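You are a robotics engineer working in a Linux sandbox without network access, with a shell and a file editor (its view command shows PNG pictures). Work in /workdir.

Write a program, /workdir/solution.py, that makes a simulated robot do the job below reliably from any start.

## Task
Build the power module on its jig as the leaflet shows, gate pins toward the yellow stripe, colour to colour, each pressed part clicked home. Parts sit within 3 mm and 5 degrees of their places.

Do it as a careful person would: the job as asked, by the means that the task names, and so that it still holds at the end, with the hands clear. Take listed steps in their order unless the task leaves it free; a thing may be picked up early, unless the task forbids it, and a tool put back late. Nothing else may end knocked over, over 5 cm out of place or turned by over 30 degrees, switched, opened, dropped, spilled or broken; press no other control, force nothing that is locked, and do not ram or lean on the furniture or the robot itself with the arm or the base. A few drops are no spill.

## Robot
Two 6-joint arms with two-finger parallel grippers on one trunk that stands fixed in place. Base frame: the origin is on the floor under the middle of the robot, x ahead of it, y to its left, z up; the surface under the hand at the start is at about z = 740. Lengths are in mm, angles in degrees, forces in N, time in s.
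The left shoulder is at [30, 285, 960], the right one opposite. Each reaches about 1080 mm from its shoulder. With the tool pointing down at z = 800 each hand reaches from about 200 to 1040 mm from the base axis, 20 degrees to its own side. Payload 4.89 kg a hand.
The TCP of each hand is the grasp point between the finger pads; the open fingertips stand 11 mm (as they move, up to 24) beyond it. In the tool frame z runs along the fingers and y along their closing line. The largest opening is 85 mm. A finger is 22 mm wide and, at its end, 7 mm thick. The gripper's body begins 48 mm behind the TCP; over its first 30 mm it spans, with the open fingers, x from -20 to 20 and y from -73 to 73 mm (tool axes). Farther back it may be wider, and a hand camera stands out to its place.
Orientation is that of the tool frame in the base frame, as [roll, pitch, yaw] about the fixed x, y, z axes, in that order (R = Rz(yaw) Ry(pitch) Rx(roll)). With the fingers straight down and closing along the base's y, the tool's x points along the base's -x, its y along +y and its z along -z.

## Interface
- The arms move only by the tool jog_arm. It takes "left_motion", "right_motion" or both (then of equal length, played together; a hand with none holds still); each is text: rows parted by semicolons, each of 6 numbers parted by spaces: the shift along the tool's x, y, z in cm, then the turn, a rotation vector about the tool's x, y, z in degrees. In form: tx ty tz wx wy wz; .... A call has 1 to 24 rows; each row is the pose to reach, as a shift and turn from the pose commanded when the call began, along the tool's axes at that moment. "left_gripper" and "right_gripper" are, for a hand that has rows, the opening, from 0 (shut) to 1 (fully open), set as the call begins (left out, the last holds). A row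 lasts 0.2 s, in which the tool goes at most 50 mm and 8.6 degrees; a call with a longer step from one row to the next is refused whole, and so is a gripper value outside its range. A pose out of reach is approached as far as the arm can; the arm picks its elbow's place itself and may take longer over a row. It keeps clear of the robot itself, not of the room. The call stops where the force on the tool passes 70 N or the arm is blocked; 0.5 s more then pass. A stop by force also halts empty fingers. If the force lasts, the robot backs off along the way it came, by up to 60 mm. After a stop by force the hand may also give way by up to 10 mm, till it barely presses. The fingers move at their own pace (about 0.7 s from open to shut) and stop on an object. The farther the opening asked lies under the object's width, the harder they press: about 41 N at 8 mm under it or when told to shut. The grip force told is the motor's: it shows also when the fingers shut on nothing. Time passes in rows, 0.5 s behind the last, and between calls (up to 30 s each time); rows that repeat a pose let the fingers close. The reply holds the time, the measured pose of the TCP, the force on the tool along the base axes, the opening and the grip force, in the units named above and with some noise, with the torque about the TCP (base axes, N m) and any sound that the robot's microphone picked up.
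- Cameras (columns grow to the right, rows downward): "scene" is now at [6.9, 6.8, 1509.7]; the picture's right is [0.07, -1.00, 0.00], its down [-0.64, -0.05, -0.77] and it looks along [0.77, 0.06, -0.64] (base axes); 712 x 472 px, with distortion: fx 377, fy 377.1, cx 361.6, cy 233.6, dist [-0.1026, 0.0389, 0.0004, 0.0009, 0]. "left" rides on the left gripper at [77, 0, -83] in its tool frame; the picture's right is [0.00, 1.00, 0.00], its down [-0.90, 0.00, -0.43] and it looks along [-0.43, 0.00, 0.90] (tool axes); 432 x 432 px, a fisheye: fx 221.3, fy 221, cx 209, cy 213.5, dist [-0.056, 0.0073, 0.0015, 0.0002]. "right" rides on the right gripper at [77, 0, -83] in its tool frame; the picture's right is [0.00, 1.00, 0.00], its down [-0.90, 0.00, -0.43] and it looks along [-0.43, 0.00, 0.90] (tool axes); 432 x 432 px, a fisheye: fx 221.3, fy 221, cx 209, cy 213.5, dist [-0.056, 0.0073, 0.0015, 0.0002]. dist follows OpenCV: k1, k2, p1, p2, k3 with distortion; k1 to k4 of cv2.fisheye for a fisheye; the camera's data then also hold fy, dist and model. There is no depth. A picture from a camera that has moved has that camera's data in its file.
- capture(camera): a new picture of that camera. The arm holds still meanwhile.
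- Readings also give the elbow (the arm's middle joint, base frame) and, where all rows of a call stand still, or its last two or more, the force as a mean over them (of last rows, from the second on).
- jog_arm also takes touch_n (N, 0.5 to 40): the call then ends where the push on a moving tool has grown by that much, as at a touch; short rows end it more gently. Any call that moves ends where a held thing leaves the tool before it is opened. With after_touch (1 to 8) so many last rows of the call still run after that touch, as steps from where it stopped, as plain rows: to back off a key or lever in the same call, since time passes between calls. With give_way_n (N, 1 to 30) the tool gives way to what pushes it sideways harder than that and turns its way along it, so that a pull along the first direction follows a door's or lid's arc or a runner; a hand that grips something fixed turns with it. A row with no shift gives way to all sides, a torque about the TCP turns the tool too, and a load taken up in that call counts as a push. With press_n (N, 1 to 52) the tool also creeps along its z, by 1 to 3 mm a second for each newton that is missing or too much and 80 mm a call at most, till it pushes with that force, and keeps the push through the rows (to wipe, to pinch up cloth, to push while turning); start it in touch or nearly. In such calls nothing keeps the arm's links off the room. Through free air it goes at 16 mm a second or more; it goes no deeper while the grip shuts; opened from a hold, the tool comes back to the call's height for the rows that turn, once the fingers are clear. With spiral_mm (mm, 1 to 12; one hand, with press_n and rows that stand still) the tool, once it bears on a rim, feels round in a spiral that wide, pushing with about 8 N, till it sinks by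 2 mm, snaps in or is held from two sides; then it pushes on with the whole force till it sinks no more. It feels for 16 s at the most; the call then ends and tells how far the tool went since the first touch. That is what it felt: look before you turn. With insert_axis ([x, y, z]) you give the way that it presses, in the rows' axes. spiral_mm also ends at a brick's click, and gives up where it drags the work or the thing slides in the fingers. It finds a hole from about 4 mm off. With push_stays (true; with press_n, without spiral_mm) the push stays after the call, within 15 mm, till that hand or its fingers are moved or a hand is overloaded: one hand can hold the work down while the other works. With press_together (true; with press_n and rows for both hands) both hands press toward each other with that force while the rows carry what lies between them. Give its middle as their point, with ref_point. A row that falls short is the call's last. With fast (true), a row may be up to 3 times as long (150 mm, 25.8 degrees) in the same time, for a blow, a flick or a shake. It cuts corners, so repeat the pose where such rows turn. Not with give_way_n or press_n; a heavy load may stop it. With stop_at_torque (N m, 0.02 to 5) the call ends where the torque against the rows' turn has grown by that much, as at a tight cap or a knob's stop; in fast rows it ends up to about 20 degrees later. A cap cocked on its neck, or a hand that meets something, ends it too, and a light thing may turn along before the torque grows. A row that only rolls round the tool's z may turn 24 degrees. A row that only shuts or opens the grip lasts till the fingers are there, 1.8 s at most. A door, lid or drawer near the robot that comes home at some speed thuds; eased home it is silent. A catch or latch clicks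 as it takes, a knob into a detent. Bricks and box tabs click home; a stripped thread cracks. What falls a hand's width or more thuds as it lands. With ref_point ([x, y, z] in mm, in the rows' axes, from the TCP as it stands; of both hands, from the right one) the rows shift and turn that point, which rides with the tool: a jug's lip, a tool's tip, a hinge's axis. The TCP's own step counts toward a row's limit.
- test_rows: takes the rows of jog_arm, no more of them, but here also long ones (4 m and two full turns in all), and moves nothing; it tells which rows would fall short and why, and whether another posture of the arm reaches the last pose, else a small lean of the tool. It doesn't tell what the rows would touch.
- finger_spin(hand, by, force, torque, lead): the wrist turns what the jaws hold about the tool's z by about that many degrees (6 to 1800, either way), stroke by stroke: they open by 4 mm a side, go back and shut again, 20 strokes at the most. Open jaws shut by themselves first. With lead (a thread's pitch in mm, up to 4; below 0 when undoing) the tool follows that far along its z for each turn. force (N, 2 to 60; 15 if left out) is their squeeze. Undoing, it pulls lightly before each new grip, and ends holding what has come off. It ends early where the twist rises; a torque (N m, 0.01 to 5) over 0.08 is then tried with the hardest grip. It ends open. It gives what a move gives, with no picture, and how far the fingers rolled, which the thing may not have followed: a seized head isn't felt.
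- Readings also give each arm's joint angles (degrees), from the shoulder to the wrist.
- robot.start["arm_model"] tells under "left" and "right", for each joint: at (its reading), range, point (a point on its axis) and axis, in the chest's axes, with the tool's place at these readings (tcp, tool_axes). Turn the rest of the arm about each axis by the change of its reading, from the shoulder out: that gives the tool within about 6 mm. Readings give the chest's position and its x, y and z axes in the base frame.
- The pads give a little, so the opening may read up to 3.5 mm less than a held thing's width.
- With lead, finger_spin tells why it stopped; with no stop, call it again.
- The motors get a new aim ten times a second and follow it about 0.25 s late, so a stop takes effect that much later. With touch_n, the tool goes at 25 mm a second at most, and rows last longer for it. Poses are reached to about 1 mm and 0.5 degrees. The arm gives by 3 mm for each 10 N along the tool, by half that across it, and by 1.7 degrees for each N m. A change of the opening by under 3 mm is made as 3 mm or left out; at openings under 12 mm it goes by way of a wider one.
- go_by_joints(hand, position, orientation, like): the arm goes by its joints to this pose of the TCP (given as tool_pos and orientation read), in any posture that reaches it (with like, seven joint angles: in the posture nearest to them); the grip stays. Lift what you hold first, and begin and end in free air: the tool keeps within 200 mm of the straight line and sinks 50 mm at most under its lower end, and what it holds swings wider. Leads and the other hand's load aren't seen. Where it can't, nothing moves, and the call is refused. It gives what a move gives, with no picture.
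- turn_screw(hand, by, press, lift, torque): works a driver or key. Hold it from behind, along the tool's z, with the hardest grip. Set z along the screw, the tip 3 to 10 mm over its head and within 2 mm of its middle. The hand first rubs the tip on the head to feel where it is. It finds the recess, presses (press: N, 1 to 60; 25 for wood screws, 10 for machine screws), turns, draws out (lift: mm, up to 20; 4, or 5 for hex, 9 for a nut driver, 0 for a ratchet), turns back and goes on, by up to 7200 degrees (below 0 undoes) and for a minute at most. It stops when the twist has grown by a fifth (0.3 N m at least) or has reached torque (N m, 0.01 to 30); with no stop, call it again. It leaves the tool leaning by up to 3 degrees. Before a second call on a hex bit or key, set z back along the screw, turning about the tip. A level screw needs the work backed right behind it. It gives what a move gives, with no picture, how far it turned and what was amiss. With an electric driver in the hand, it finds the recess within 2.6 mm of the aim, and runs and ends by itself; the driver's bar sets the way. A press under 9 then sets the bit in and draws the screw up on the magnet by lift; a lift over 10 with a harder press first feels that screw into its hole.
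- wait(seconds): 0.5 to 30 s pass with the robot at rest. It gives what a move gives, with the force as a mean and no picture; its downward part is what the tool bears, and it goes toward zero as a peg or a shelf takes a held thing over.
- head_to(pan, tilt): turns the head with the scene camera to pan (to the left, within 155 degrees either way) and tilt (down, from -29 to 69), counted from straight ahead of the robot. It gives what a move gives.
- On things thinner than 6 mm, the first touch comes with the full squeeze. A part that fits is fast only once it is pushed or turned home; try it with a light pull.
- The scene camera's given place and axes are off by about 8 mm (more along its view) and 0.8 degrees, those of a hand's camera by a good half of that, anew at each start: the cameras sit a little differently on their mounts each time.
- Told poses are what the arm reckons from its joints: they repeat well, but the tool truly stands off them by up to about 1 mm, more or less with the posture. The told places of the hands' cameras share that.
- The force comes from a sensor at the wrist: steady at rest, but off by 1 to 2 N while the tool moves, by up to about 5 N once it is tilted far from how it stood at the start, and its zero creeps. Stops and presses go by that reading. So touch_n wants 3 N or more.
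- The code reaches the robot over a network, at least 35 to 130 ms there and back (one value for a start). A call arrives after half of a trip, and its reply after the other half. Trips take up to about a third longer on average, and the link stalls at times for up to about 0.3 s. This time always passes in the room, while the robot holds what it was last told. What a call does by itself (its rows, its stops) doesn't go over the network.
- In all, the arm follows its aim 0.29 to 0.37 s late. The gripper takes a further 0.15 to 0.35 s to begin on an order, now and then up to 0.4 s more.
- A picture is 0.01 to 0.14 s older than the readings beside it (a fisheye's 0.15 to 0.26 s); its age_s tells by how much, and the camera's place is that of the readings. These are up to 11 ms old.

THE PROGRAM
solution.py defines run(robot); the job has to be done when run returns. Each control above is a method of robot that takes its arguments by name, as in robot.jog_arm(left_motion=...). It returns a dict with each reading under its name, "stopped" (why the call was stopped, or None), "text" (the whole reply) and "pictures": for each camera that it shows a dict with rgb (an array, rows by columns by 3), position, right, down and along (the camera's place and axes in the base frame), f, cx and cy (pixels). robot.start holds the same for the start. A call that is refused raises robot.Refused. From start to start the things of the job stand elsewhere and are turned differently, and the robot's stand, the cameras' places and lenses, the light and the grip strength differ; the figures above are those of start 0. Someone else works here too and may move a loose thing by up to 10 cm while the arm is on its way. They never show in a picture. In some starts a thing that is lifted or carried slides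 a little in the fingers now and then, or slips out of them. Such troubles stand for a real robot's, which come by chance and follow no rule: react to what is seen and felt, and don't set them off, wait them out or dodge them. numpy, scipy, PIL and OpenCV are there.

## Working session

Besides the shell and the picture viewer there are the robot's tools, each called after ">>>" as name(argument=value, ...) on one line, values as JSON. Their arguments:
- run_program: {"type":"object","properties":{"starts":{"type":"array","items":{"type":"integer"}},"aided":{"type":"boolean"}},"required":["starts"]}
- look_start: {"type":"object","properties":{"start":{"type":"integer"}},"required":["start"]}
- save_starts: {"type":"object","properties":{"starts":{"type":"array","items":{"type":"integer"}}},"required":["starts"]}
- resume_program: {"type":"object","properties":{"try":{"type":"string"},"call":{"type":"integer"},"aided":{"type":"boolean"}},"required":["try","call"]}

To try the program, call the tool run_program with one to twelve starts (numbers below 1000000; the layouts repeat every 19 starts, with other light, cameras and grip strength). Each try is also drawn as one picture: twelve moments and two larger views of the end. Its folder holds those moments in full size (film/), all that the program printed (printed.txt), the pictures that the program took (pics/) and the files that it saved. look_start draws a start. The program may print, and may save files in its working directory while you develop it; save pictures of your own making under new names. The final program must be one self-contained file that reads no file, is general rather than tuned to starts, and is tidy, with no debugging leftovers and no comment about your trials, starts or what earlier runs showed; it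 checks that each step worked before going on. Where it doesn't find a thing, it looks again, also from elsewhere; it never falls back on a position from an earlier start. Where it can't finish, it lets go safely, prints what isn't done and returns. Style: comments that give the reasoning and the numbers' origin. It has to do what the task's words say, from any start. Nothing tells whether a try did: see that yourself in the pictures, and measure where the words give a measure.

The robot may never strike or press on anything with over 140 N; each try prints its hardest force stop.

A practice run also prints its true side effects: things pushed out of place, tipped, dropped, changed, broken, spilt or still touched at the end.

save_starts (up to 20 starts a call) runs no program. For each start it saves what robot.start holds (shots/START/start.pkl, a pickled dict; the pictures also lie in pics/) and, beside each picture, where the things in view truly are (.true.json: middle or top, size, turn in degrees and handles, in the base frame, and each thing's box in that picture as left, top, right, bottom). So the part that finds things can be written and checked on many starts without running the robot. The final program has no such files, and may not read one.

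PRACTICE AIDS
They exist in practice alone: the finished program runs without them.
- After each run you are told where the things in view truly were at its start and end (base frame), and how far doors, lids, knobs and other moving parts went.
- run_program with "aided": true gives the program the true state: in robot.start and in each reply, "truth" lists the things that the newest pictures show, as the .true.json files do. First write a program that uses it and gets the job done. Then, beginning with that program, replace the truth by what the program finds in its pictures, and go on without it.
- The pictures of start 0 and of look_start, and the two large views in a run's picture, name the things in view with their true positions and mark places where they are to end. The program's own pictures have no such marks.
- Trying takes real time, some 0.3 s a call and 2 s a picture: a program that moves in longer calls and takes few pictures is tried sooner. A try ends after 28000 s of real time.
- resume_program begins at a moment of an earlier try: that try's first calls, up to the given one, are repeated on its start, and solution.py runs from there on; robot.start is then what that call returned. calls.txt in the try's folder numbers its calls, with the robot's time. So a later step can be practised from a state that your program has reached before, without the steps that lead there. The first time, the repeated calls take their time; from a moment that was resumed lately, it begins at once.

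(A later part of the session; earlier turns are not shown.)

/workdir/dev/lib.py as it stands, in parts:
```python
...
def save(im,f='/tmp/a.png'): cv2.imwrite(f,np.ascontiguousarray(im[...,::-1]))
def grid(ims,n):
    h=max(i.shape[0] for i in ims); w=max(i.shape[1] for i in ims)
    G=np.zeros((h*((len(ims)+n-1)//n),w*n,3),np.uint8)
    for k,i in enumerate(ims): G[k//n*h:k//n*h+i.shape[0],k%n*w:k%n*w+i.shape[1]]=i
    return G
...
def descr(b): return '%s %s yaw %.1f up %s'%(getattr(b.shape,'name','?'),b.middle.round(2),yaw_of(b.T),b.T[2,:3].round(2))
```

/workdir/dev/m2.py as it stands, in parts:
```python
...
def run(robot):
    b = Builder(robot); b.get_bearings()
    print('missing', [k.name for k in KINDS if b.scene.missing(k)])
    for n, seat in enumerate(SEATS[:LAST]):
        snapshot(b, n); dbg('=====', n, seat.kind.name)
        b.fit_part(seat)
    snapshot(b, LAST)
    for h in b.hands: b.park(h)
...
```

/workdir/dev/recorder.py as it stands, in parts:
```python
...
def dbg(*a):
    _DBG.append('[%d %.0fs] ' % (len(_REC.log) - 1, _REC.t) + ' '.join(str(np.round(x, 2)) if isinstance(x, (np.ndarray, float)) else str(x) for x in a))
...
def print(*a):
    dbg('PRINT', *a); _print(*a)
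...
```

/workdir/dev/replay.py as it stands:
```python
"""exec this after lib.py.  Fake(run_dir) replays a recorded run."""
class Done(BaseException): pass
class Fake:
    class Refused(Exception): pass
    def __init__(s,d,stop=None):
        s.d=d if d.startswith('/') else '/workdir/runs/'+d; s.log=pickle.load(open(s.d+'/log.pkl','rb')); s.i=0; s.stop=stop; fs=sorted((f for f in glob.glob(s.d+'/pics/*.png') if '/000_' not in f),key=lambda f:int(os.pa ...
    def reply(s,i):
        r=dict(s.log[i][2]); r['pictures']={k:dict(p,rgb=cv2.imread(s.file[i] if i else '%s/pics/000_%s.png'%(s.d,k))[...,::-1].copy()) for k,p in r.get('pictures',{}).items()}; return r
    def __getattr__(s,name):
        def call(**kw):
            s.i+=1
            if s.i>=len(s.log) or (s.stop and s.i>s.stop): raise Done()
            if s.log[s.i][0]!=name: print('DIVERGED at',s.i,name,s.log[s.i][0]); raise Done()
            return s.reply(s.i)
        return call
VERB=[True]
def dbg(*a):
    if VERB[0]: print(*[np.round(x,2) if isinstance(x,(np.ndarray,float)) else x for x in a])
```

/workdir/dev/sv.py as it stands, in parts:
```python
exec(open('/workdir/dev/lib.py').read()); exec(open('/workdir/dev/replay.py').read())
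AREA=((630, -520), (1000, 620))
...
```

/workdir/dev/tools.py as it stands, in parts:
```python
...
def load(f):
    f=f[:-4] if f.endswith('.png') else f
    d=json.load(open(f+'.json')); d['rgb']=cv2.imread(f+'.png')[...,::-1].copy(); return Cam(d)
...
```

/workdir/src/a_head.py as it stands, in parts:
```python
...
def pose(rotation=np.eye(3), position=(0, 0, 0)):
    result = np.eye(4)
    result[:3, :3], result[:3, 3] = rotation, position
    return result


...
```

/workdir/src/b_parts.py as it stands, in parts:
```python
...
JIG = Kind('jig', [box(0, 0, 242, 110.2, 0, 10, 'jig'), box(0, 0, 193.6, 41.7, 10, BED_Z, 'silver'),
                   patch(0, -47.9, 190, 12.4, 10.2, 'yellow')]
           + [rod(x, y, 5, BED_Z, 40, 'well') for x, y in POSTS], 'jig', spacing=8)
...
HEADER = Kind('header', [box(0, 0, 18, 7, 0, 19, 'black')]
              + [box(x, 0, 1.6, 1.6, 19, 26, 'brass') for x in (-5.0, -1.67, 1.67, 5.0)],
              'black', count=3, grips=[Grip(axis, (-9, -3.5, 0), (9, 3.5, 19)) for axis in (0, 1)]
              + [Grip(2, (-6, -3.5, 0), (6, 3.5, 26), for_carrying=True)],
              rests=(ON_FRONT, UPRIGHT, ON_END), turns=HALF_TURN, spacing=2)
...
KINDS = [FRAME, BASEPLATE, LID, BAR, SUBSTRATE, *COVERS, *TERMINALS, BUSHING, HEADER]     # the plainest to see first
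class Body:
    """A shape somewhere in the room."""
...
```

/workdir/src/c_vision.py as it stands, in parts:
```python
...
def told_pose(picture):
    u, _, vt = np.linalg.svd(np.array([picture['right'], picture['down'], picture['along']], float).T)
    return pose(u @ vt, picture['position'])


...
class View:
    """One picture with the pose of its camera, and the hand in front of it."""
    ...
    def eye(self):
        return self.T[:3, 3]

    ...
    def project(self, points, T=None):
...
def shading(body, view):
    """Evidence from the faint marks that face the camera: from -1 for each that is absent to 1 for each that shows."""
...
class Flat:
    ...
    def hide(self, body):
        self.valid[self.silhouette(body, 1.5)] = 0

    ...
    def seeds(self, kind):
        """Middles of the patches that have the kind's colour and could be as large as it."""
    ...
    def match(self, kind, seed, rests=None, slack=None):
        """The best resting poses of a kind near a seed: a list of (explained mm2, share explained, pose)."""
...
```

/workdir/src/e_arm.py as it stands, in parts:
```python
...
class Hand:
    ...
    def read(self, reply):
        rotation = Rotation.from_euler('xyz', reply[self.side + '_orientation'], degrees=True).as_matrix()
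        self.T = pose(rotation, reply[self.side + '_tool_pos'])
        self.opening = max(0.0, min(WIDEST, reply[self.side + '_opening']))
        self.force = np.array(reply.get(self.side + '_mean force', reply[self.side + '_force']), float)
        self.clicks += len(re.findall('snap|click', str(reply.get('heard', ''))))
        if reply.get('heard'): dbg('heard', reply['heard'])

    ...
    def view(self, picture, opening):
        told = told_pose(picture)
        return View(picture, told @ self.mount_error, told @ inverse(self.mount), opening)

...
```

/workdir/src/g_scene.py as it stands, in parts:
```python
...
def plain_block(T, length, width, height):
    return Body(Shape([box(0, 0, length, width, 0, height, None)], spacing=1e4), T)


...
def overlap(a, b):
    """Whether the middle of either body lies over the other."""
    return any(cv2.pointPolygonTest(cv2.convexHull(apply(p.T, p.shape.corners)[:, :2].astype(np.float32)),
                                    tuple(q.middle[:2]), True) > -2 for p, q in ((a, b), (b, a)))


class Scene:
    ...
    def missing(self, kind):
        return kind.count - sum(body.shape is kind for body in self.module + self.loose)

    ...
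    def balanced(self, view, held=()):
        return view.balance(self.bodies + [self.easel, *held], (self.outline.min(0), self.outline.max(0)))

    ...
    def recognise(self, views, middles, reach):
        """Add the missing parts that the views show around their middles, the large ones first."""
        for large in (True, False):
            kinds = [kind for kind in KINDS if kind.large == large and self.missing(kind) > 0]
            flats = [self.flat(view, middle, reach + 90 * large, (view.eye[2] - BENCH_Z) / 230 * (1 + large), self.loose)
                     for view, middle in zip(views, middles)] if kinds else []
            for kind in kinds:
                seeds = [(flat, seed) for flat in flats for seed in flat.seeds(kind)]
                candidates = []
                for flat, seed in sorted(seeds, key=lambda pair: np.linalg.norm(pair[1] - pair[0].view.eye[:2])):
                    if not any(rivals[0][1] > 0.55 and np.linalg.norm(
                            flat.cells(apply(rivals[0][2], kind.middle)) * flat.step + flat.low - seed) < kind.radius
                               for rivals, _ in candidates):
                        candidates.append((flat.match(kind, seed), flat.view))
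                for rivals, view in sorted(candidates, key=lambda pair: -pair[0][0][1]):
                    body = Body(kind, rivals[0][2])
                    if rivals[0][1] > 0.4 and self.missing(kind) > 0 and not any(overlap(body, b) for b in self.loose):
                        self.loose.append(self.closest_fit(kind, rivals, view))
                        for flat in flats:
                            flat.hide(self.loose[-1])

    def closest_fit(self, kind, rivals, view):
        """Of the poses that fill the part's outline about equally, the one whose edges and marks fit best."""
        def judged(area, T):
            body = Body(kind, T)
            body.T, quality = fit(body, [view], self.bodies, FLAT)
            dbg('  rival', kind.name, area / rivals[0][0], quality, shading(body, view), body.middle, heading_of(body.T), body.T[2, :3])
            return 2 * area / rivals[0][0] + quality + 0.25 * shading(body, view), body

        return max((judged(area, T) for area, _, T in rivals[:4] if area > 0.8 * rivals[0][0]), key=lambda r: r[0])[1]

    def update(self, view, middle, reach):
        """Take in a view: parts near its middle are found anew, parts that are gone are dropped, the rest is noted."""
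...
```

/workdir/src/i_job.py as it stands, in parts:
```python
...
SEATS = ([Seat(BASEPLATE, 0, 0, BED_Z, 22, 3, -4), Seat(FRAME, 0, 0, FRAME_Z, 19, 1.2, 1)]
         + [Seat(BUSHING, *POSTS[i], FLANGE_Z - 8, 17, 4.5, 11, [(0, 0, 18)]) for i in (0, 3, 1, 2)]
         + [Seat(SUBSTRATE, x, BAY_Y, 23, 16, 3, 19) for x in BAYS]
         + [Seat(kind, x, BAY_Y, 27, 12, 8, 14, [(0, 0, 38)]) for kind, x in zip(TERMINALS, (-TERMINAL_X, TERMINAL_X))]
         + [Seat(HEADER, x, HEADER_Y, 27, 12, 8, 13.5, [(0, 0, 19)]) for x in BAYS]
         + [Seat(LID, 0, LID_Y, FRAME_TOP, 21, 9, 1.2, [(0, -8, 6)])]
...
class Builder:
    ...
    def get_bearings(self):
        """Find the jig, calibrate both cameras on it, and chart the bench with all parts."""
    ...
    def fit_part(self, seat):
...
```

```bash
cd /workdir; cat > dev/d.sh <<'E'
#!/bin/bash
# compact dbg: d.sh run from to [extra grep -v args]
r=$1; a=$2; b=$3; shift 3
awk -v a=$a -v b=$b '{n=substr($1,2)+0; if(n>=a && n<=b) print}' /workdir/runs/$r/dbg.txt | grep -v -e '  rival' "$@" | cut -d' ' -f1,3- | sed 's/  */ /g; s/\[ /[/g; s/ \]/]/g; s/-\?0\. /0 /g; s/-\?0\.\]/0]/g; s/^\[//' | cut -c1-150
E
chmod +x dev/d.sh; dev/d.sh 012_start4 467 700 -e module -e 'at grasp F' -e stray -e gripped; dev/d.sh 012_start2 56 480 -e module -e 'at grasp' -e stray -e gripped -e plan -e hover -e ' in o' -e 'set down' -e RESULT -e released -e ' over o' -e stuck
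```

```text
467 stuck o 18.0 q 0.29 [1.01 -0.23 0] [0 0 0] q 0.37 [-1.27 0 0.72] [0 -5.04 0]
468 spiral the right tool went since the first touch: [-0.5, -0.7, -7.5] | stopped in row 3 (right hand): it sank and bears again, or is held from two
469 after [0.14 -0.01 2.99] [0.3 0.04 -0.25] F [-1.65 -0.82 7.48] o 18.0
470 in o 18.0 q 0.21 [-0.19 0.66 0] [0 0 0] q 0.28 [-0.82 0 0.03] [0 -5.24 0]
473 released blue terminal 0.68 [-1.49 -0.4 3.53] [0 0 -0.46]
477 heard snap
477 press 18 3.32 1.92 [-1.63 -0.84 14.38] 0.0
480 RESULT blue terminal 0.17 [1.82 0.04 0.3] [0 0 0.37]
480 ===== 11 header
480 plan header stops 1 right w 18.0 lean 45.0 45.0 to [712. -328. 740] merit 0.99
483 plan header stops 1 right w 18.0 lean 45.0 45.0 to [712. -328. 740] merit 0.99
485 hover fit 2 0.62 [658.05 -470.04 743.5] moved [-0.02 -0.29 0] 0.86
494 set down True 0.25 [0.4 -1.1 1.]
495 plan header stops 0 right w 7.0 lean 0.0 0.0 to [788.56 -7.28 767.] merit 1.76
499 PRINT the header is no longer where it was
523 plan header stops 2 right w 26.0 lean 0.0 0.0 to [730.5 -87.26 743.5] merit -0.25
525 plan header stops 2 right w 26.0 lean 0.0 0.0 to [730.5 -87.26 743.5] merit -0.08
527 hover fit 2 0.44 [743.61 -92.05 743.5] moved [-0.35 -0.32 0] 1.48
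536 set down True -0.11 [-0.2 -0.6 1.1]
537 plan header stops 0 right w 7.0 lean 0.0 0.0 to [788.56 -7.28 767.] merit 1.76
541 PRINT the header is no longer where it was
565 plan header stops 2 right w 18.0 lean 0.0 0.0 to [753.5 -220.74 743.5] merit 3.38
567 plan header stops 2 right w 18.0 lean 0.0 0.0 to [753.5 -220.74 743.5] merit 3.38
569 hover fit 2 0.53 [770.57 -261.35 743.5] moved [0.23 -0.22 0] -0.32
578 set down True -0.46 [0.6 0.1 1.2]
579 plan header stops 0 right w 7.0 lean 0.0 0.0 to [788.56 -7.28 767.] merit 1.76
583 PRINT the header is no longer where it was
607 plan header stops 1 left w 18.0 lean 45.0 45.0 to [724. -76. 740] merit 1.02
610 plan header stops 1 left w 18.0 lean 45.0 45.0 to [724. -76. 740] merit 0.66
614 hover fit 2 0.68 [724.34 -76.02 743.5] moved [-0.25 -0.06 0] -0.46
623 set down True 0.54 [0.8 -0.9 0.5]
624 plan header stops 0 right w 7.0 lean 0.0 0.0 to [788.56 -7.28 767.] merit 1.76
628 PRINT the header is no longer where it was
652 plan header stops 0 left w 7.0 lean 0.0 0.0 to [788.56 -7.28 767.] merit 1.76
655 plan header stops 0 left w 7.0 lean 0.0 0.0 to [788.56 -7.28 767.] merit 1.76
657 hover fit 2 0.96 [724.33 -75.37 753.] moved [0.08 -0.12 0] -0.85
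666 over o 6.8 q 0.28 [-0.48 0.97 0] [0 0 0] q 0.31 [0.74 0 -2.05] [0 -0.25 0]
668 feel [0.31 1.63 -7.75] [-0.1 -0.02 -0.19] F [-0.2 -0.3 0] o 6.8
669 in o 6.8 q 0.46 [-0.67 -0.04 0] [0 0 0] q 0.42 [-1.2 0 1.16] [0 -1.15 0]
672 released header 0.0 [0 0 0] [0 0 0]
676 press 18 -7.88 -44.58 [-0.09 -0.14 0.29] 4.0
681 press 28 -8.08 -43.98 [0.04 0.07 0.06] 4.0
686 press 38 -7.98 -43.78 [0.33 0.17 0.21] 4.0
691 press 50 -8.28 -44.28 [0.25 0.03 0.06] 4.0
695 RESULT header 0.0 [0 0 0] [0 0 0]
695 ===== 12 header
695 PRINT CRASH Traceback (most recent call last):
695 cpu 862.31
56 cal left [1.56 3.02 5.75] [0.09 0.42 -0.18] [820.16 0.44 740] slips [0.21 0.13 0.13]
56 PRINT missing []
56 ===== 0 baseplate
72 feel [-0.43 0.68 7.07] [-0.1 0.02 0.06] F [1.3 -0.5 -4.6] o 51.9
74 spiral the left tool went since the first touch: [-0.3, 0.6, -0.1] | stopped in row 3 (left hand): it sank and bears again, or is held from two sid
75 after [-0.57 0.48 0.07] [-0.1 -0.18 0.06] F [-0.77 0.46 3.94] o 51.9
82 ===== 1 frame
97 feel [0.21 -0.26 -0.48] [0 0.07 -0.24] F [-0.5 0.8 1.1] o 58.7
104 ===== 2 bushing
135 feel [0.24 -0.07 1.75] [-0.01 -0.1 -0.25] F [-0.2 -0.2 1.1] o 14.1
143 heard snap
143 press 18 1.32 -0.08 [-3.54 1.16 14.59] 0.0
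146 ===== 3 bushing
192 feel [0.4 -0.04 1.66] [0.11 0 -0.09] F [0.3 0 1.6] o 13.2
200 heard snap
200 press 18 1.82 0.62 [-2.43 -0.96 14.39] 0.0
203 ===== 4 bushing
233 feel [0.17 -0.53 1.86] [-0.1 -0.2 -0.15] F [-0.2 0.4 1.] o 13.6
241 press 18 1.32 0.92 [-4.4 1.46 15.62] 0.0
246 heard snap
246 press 28 1.12 -0.18 [-5.82 2.65 21.55] 0.0
249 ===== 5 bushing
280 feel [-0.23 0.33 1.67] [0.15 -0.2 -0.11] F [0 0.3 1.5] o 13.2
288 press 18 1.82 1.22 [-3.78 -1.69 15.78] 0.0
293 heard snap
293 press 28 1.82 0.52 [-6.14 -2.15 21.48] 0.0
296 ===== 6 substrate
311 feel [-0.01 -0.1 -0.3] [0 -0.04 -0.07] F [0.3 -0.1 0.1] o 2.9
317 ===== 7 substrate
331 feel [-0.04 0.03 -0.08] [-0.1 0 0.21] F [0.2 -0.2 0.4] o 2.9
337 ===== 8 substrate
352 feel [0.3 -0.68 -0.27] [0.1 0.01 -0.08] F [0.1 0.3 1.8] o 2.9
358 ===== 9 red terminal
373 feel [0.06 -0.48 11.02] [0.1 -0.13 -0.15] F [-0.3 0 1.1] o 18.0
375 heard snap
375 spiral the right tool went since the first touch: [-0.8, -0.3, -9.0] | heard: snap | stopped in row 3 (right hand): it sank and bears again, or is
376 after [-0.37 0.35 1.93] [0 -0.23 -0.15] F [-0.7 -1.05 7.84] o 18.0
384 press 18 2.52 2.22 [-3.56 -2.51 14.84] 0.0
389 press 28 2.52 2.12 [-4.63 -2.39 21.54] 0.0
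394 press 38 2.52 2.02 [-5.62 -3.63 27.59] 0.0
399 press 50 2.52 1.92 [-7.13 -4.09 31.86] 0.0
404 ===== 10 blue terminal
418 feel [0.85 -0.11 11.19] [-0.1 -0.18 -0.21] F [-0.2 0.4 1.5] o 18.0
420 heard snap
420 spiral the right tool went since the first touch: [-0.9, -0.3, -8.9] | heard: snap | stopped in row 3 (right hand): it sank and bears again, or is
421 after [0.89 -0.99 2.29] [0.1 -0.08 -0.2] F [-1.8 -0.8 8.06] o 18.0
429 press 18 2.42 2.12 [-2.25 -1.01 15.34] 0.0
434 press 28 2.52 2.02 [-5.47 -1.92 22.09] 0.0
439 press 38 2.42 1.92 [-6.84 -2.79 27.77] 0.0
444 press 50 2.52 1.92 [-7.9 -2.69 33.06] 0.0
449 ===== 11 header
466 PRINT the header is no longer where it was
```

```bash
cd /workdir; cat > /tmp/v2.py <<'E'
exec(open('/workdir/dev/lib.py').read()); exec(open('/workdir/dev/replay.py').read())
def crops(run,calls,pt,half=30,size=300,gain=1.6):
    F=Fake(run); out=[]
    for i,p in zip(calls,pt):
        while F.log[i][0]!='capture': i-=1
        side=F.log[i][1]['camera']; pic=F.reply(i)['pictures'][side]
        v=View(pic,told_pose(pic)); c=v.project(np.array([p],float))[0]; k=size/2/half
        im=cv2.warpAffine(v.image,np.array([[k,0,size/2-k*c[0]],[0,k,size/2-k*c[1]]]),(size,size),flags=cv2.INTER_CUBIC)
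        im=np.ascontiguousarray(np.clip(im*gain,0,255).astype(np.uint8)); cv2.putText(im,str(i),(3,15),0,.5,(255,255,0)); out.append(im)
    return out
if __name__=='__main__':
    save(grid(crops('012_start4',[499,541,583,655],[(712,-328,755),(730,-87,750),(753,-220,750),(724,-76,755)])+crops('012_start2',[466,520,560,610],[(724,-268,755),(760,-328,755),(760,-328,755),(760,-328,755)]),4))
E
python /tmp/v2.py; dev/d.sh 012_start2 449 700 -e module -e 'at grasp' -e gripped -e hover| head -24
```

```text
449 RESULT blue terminal 0.0 [0 0 0] [0 0 0]
449 ===== 11 header
449 plan header stops 1 right w 18.0 lean 52.5 37.5 to [724. -268. 740] merit 0.86
451 plan header stops 1 right w 18.0 lean 52.5 37.5 to [724. -268. 740] merit 0.86
462 set down True -0.41 [1.3 -0.5 2.1]
463 plan header stops 0 right w 7.0 lean 0.0 0.0 to [813.27 35.53 767.] merit 1.76
466 stray 724.57 -268.84 16.91 16.91
466 PRINT the header is no longer where it was
490 plan header stops 1 right w 18.0 lean 37.5 52.5 to [760 -340 740] merit 0.87
492 stray 889.45 -261.03 85.51 8.28
492 plan header stops 1 right w 18.0 lean 37.5 52.5 to [760 -328. 740] merit 0.87
504 set down True 0.47 [-0.6 2.3 0.2]
505 plan header stops 0 right w 7.0 lean 0.0 0.0 to [813.27 35.53 767.] merit 1.76
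508 stray 723.68 -269.55 16.21 16.91
508 PRINT the header is no longer where it was
532 plan header stops 0 right w 7.0 lean 0.0 0.0 to [813.27 35.53 767.] merit 1.76
534 stray 760.42 -328.98 13.33 16.14
534 PRINT the header is no longer where it was
558 plan header stops 0 right w 7.0 lean 0.0 0.0 to [813.27 35.53 767.] merit 1.76
561 stray 723.4 -269.59 16.23 16.23
561 PRINT the header is no longer where it was
585 plan header stops 0 right w 7.0 lean 0.0 0.0 to [813.27 35.53 767.] merit 1.76
588 stray 759.89 -330.41 16.17 16.87
588 PRINT the header is no longer where it was
```

View /tmp/a.png

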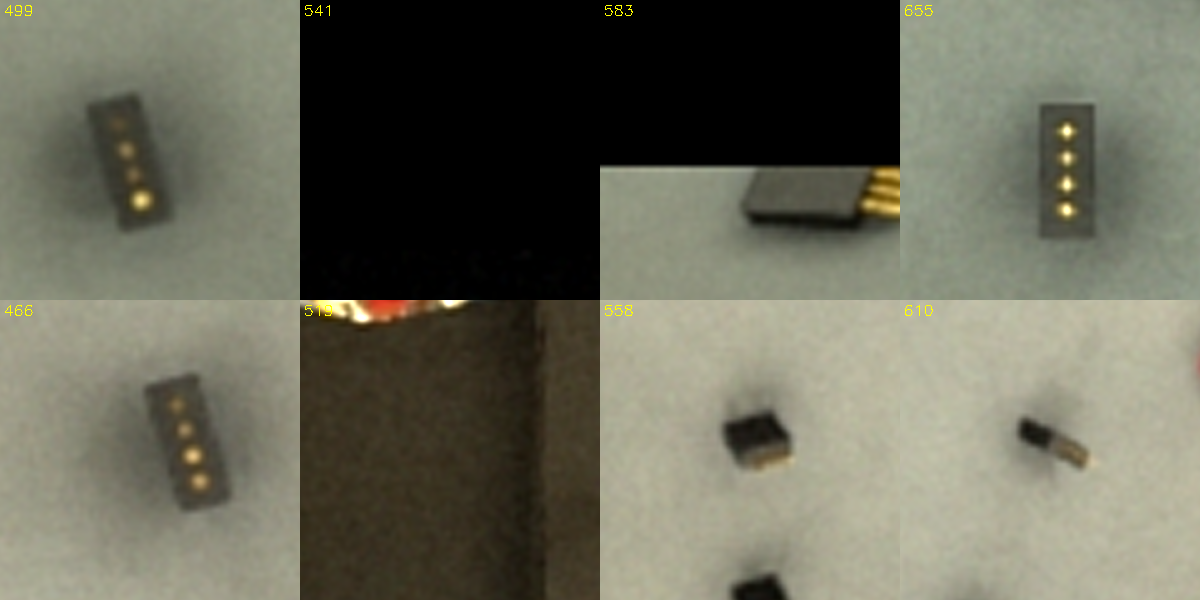

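```bash
cd /workdir; cat > /tmp/t1.py <<'E'
exec(open('/workdir/dev/lib.py').read()); exec(open('/workdir/dev/replay.py').read())
import cProfile,pstats
VERB[0]=False
F=Fake('012_start4',stop=545)
b=Builder(F)
def BIAS(k): return (0,0)
def extra(r): return []
def go():
    try:
        b.get_bearings()
        for s in SEATS:
            t=time.process_time(); b.fit_part(s); print(s.kind.name,round(time.process_time()-t,1),end='; ')
    except Done: pass
cProfile.run('go()','/tmp/prof')
pstats.Stats('/tmp/prof').sort_stats('cumtime').print_stats(16)
E
timeout 550 python /tmp/t1.py 2>&1 | cut -c1-150 | grep -v '^$' | tail -24
```

```text
baseplate 1.9; frame 2.9; bushing 3.8; bushing 12.3; bushing 3.7; bushing 3.1; substrate 1.9; substrate 1.7; substrate 1.6; red terminal 1.7; blue ter
DIVERGED at 525 jog_arm capture
Sun Jan  3 11:41:17 2027    /tmp/prof
         18562347 function calls (18537027 primitive calls) in 77.442 seconds
   Ordered by: cumulative time
   List reduced from 574 to 16 due to restriction <16>
   ncalls  tottime  percall  cumtime  percall filename:lineno(function)
        1    0.000    0.000   77.442   77.442 {built-in method builtins.exec}
        1    0.000    0.000   77.442   77.442 <string>:1(<module>)
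        1    0.000    0.000   77.442   77.442 /tmp/t1.py:8(go)
       12    0.001    0.000   41.529    3.461 /workdir/src/i_job.py:213(fit_part)
        1    0.001    0.001   35.912   35.912 /workdir/src/i_job.py:58(get_bearings)
37504/21337    0.058    0.000   35.366    0.002 {built-in method builtins.max}
      189    0.034    0.000   32.141    0.170 /workdir/src/c_vision.py:330(match)
    12729    0.633    0.000   31.402    0.002 /workdir/src/c_vision.py:344(tried)
       31    0.007    0.000   28.030    0.904 /workdir/src/g_scene.py:90(recognise)
    14669    0.144    0.000   27.511    0.002 {built-in method builtins.sum}
    51009    0.063    0.000   26.445    0.001 /workdir/src/c_vision.py:349(<genexpr>)
    38280   26.244    0.001   26.244    0.001 {matchTemplate}
      252    0.032    0.000   20.409    0.081 /workdir/src/c_vision.py:193(fit)
     1060    0.122    0.000   15.801    0.015 /workdir/src/c_vision.py:123(__init__)
     2285    6.509    0.003   13.442    0.006 /workdir/src/c_vision.py:12(trace)
       40    0.002    0.000   13.265    0.332 /workdir/src/i_job.py:75(plan)
```

```bash
cd /workdir; python - <<'E'
def sub(f,a,b):
    s=open(f).read(); assert s.count(a)==1,(f,a,s.count(a)); open(f,'w').write(s.replace(a,b))
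f='src/g_scene.py'
sub(f,"""                    body = Body(kind, rivals[0][2])
                    if rivals[0][1] > 0.4 and self.missing(kind) > 0 and not any(overlap(body, b) for b in self.loose):
                        self.loose.append(self.closest_fit(kind, rivals, view))
                        for flat in flats:
                            flat.hide(self.loose[-1])
""","""                    _, share, T = rivals[0]
                    if share > 0.1 and self.missing(kind) > 0 and not any(overlap(Body(kind, T), b) for b in self.loose):
                        body, quality = self.closest_fit(kind, rivals, view)
                        if share > 0.4 or quality > 0.7:        # a shadow spoils the outline, but not the edges
                            self.loose.append(body)
                            for flat in flats:
                                flat.hide(body)
""")
sub(f,"""0.25 * shading(body, view), body

        return max((judged(area, T) for area, _, T in rivals[:4] if area > 0.8 * rivals[0][0]), key=lambda r: r[0])[1]""",
"""0.25 * shading(body, view), body, quality

        return max((judged(area, T) for area, _, T in rivals[:4] if area > 0.8 * rivals[0][0]), key=lambda r: r[0])[1:]""")
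E
cat > /tmp/t2.py <<'E'
exec(open('/workdir/dev/lib.py').read()); exec(open('/workdir/dev/replay.py').read())
def load_snap(run,n):
    F=Fake(run); b=Builder(F); d=pickle.load(open(F.d+'/snap%d.pkl'%n,'rb'))
    def body(r):
        if isinstance(r[0],tuple): return plain_block(r[1],2*r[0][0],2*r[0][1],r[0][2])
        return Body(JIG if r[0]<0 else KINDS[r[0]],r[1])
    for k in ('module','loose','props','strays'): setattr(b.scene,k,[body(r) for r in d[k]])
    b.scene.easel=body(d['easel']); b.scene.outline=d['outline']
    for h,(m,e) in zip(b.hands,d['hands']): h.mounts=m; h.mount_error=e; mean=np.mean(m,0); h.mount=pose(Rotation.from_matrix(mean[:3,:3]).as_matrix(),mean[:3,3])
    return F,b
def view_at(F,b,i):
    while F.log[i][0]!='capture': i-=1
    side=F.log[i][1]['camera']; j=i
    while side+'_opening' not in F.log[j][2]: j-=1
    return b.scene.balanced(b.hands[side=='right'].view(F.reply(i)['pictures'][side],F.log[j][2][side+'_opening']))
E
cp /tmp/t2.py dev/snap.py; cat > /tmp/t2.py <<'E'
exec(open('/workdir/dev/snap.py').read())
for run,i,p in (('012_start4',499,(712,-328)),('012_start2',466,(724,-268)),('012_start2',508,(760,-328)),('012_start2',534,(760,-328))):
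    F,b=load_snap(run,9); b.scene.loose=[x for x in b.scene.loose if x.shape is not HEADER]
    v=view_at(F,b,i); fl=b.scene.flat(v,p,75,(v.eye[2]-740)/230)
    for s in fl.seeds(HEADER): print(s,[(round(a),round(sh,2),T[2,:3].round()) for a,sh,T in fl.match(HEADER,s)][:3])
    b.scene.update(v,np.array(p),75); print([descr(x) for x in b.scene.loose if x.shape is HEADER])
E
python /tmp/t2.py
```

```text
[ 713.08 -329.73] [(152, np.float64(0.34), array([0., 1., 0.])), (149, np.float64(0.33), array([0., 1., 0.])), (79, np.float64(0.4), array([-1.,  0.,  0.]))]
[ 679.29 -264.02] [(91, np.float64(0.32), array([-1.,  0.,  0.])), (85, np.float64(0.33), array([0., 0., 1.])), (85, np.float64(0.17), array([0., 1., 0.]))]
[ 767.26 -262.17] [(409, np.float64(0.77), array([0., 1., 0.])), (289, np.float64(0.72), array([-1.,  0.,  0.])), (289, np.float64(0.53), array([0., 1., 0.]))]
  rival header 1.0 0.76 0.0 [ 770.77 -261.28  743.5 ] 84.77 [0. 1. 0.]
  rival header 1.0 0.15 0.0 [ 712.43 -333.31  743.5 ] -51.1 [0. 1. 0.]
  rival header 0.98 0.16 0.0 [ 717.76 -328.64  743.5 ] 130.34 [0. 1. 0.]
  rival header 1.0 0.16 0.0 [ 674.97 -263.77  749.  ] 123.35 [-1.  0.  0.]
  rival header 0.95 0.14 0.0 [ 679.18 -258.67  743.5 ] -134.84 [0. 1. 0.]
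  rival header 0.94 0.05 0.0 [ 680.76 -267.18  749.  ] -51.97 [-1.  0.  0.]
  rival header 0.94 0.08 0.0 [ 675.41 -264.51  753.  ] 124.36 [0. 0. 1.]
stray 713.28 -328.84 17.67 17.67
['header [ 770.77 -261.28  743.5 ] yaw 84.8 up [0. 1. 0.]']
[ 724.43 -268.78] [(166, np.float64(0.37), array([0., 1., 0.])), (163, np.float64(0.37), array([0., 1., 0.])), (90, np.float64(0.51), array([0., 0., 1.]))]
[ 785.86 -235.7 ] [(40, np.float64(0.15), array([0., 0., 1.])), (40, np.float64(0.08), array([0., 1., 0.])), (31, np.float64(0.1), array([-1.,  0.,  0.]))]
  rival header 1.0 0.22 0.0 [ 729.49 -270.01  743.5 ] 120.54 [0. 1. 0.]
  rival header 0.98 0.21 0.0 [ 723.73 -273.43  743.5 ] -58.95 [0. 1. 0.]
stray 724.57 -268.84 16.91 16.91
stray 823.23 -328.39 19.43 29.4
[]
[ 761.34 -330.14] [(254, np.float64(0.76), array([0., 0., 1.])), (204, np.float64(0.52), array([-1.,  0.,  0.])), (201, np.float64(0.39), array([0., 1., 0.]))]
[ 723.91 -270.02] [(86, np.float64(0.19), array([0., 1., 0.])), (83, np.float64(0.47), array([0., 0., 1.])), (83, np.float64(0.41), array([-1.,  0.,  0.]))]
  rival header 1.0 0.59 0.0 [ 760.07 -327.72  753.  ] 30.86 [0. 0. 1.]
  rival header 0.8 0.42 0.0 [ 762.89 -326.59  749.  ] 30.33 [-1.  0.  0.]
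  rival header 1.0 0.11 0.0 [ 724.31 -265.26  743.5 ] 166.1 [0. 1. 0.]
  rival header 0.97 0.12 0.0 [ 726.08 -271.45  753.  ] 30.36 [0. 0. 1.]
  rival header 0.96 0.19 0.0 [ 722.68 -273.61  749.  ] -149.35 [-1.  0.  0.]
  rival header 0.93 0.22 0.0 [ 728.86 -269.95  749.  ] 30.78 [-1.  0.  0.]
stray 723.57 -269.29 16.21 16.21
['header [ 760.07 -327.72  753.  ] yaw 30.9 up [0. 0. 1.]']
[ 760.28 -328.81] [(88, np.float64(0.2), array([0., 1., 0.])), (86, np.float64(0.2), array([0., 1., 0.])), (72, np.float64(0.41), array([0., 0., 1.]))]
[ 722.85 -266.73] [(274, np.float64(0.58), array([0., 1., 0.])), (242, np.float64(0.49), array([0., 1., 0.])), (240, np.float64(0.71), array([0., 0., 1.]))]
  rival header 1.0 0.26 0.0 [ 722.69 -265.41  743.5 ] -150.47 [0. 1. 0.]
  rival header 0.88 0.18 0.0 [ 726.19 -271.69  743.5 ] 28.45 [0. 1. 0.]
  rival header 0.88 0.59 0.0 [ 724.06 -268.11  753.  ] 30.18 [0. 0. 1.]
  rival header 1.0 0.09 0.0 [ 761.28 -324.98  743.5 ] 161.2 [0. 1. 0.]
  rival header 0.98 0.11 0.0 [ 760.31 -333.86  743.5 ] -57.93 [0. 1. 0.]
  rival header 0.82 1.0 0.0 [ 760.26 -328.34  753.  ] 30.53 [0. 0. 1.]
['header [ 724.06 -268.11  753.  ] yaw 30.2 up [0. 0. 1.]', 'header [ 760.26 -328.34  753.  ] yaw 30.5 up [0. 0. 1.]']
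```

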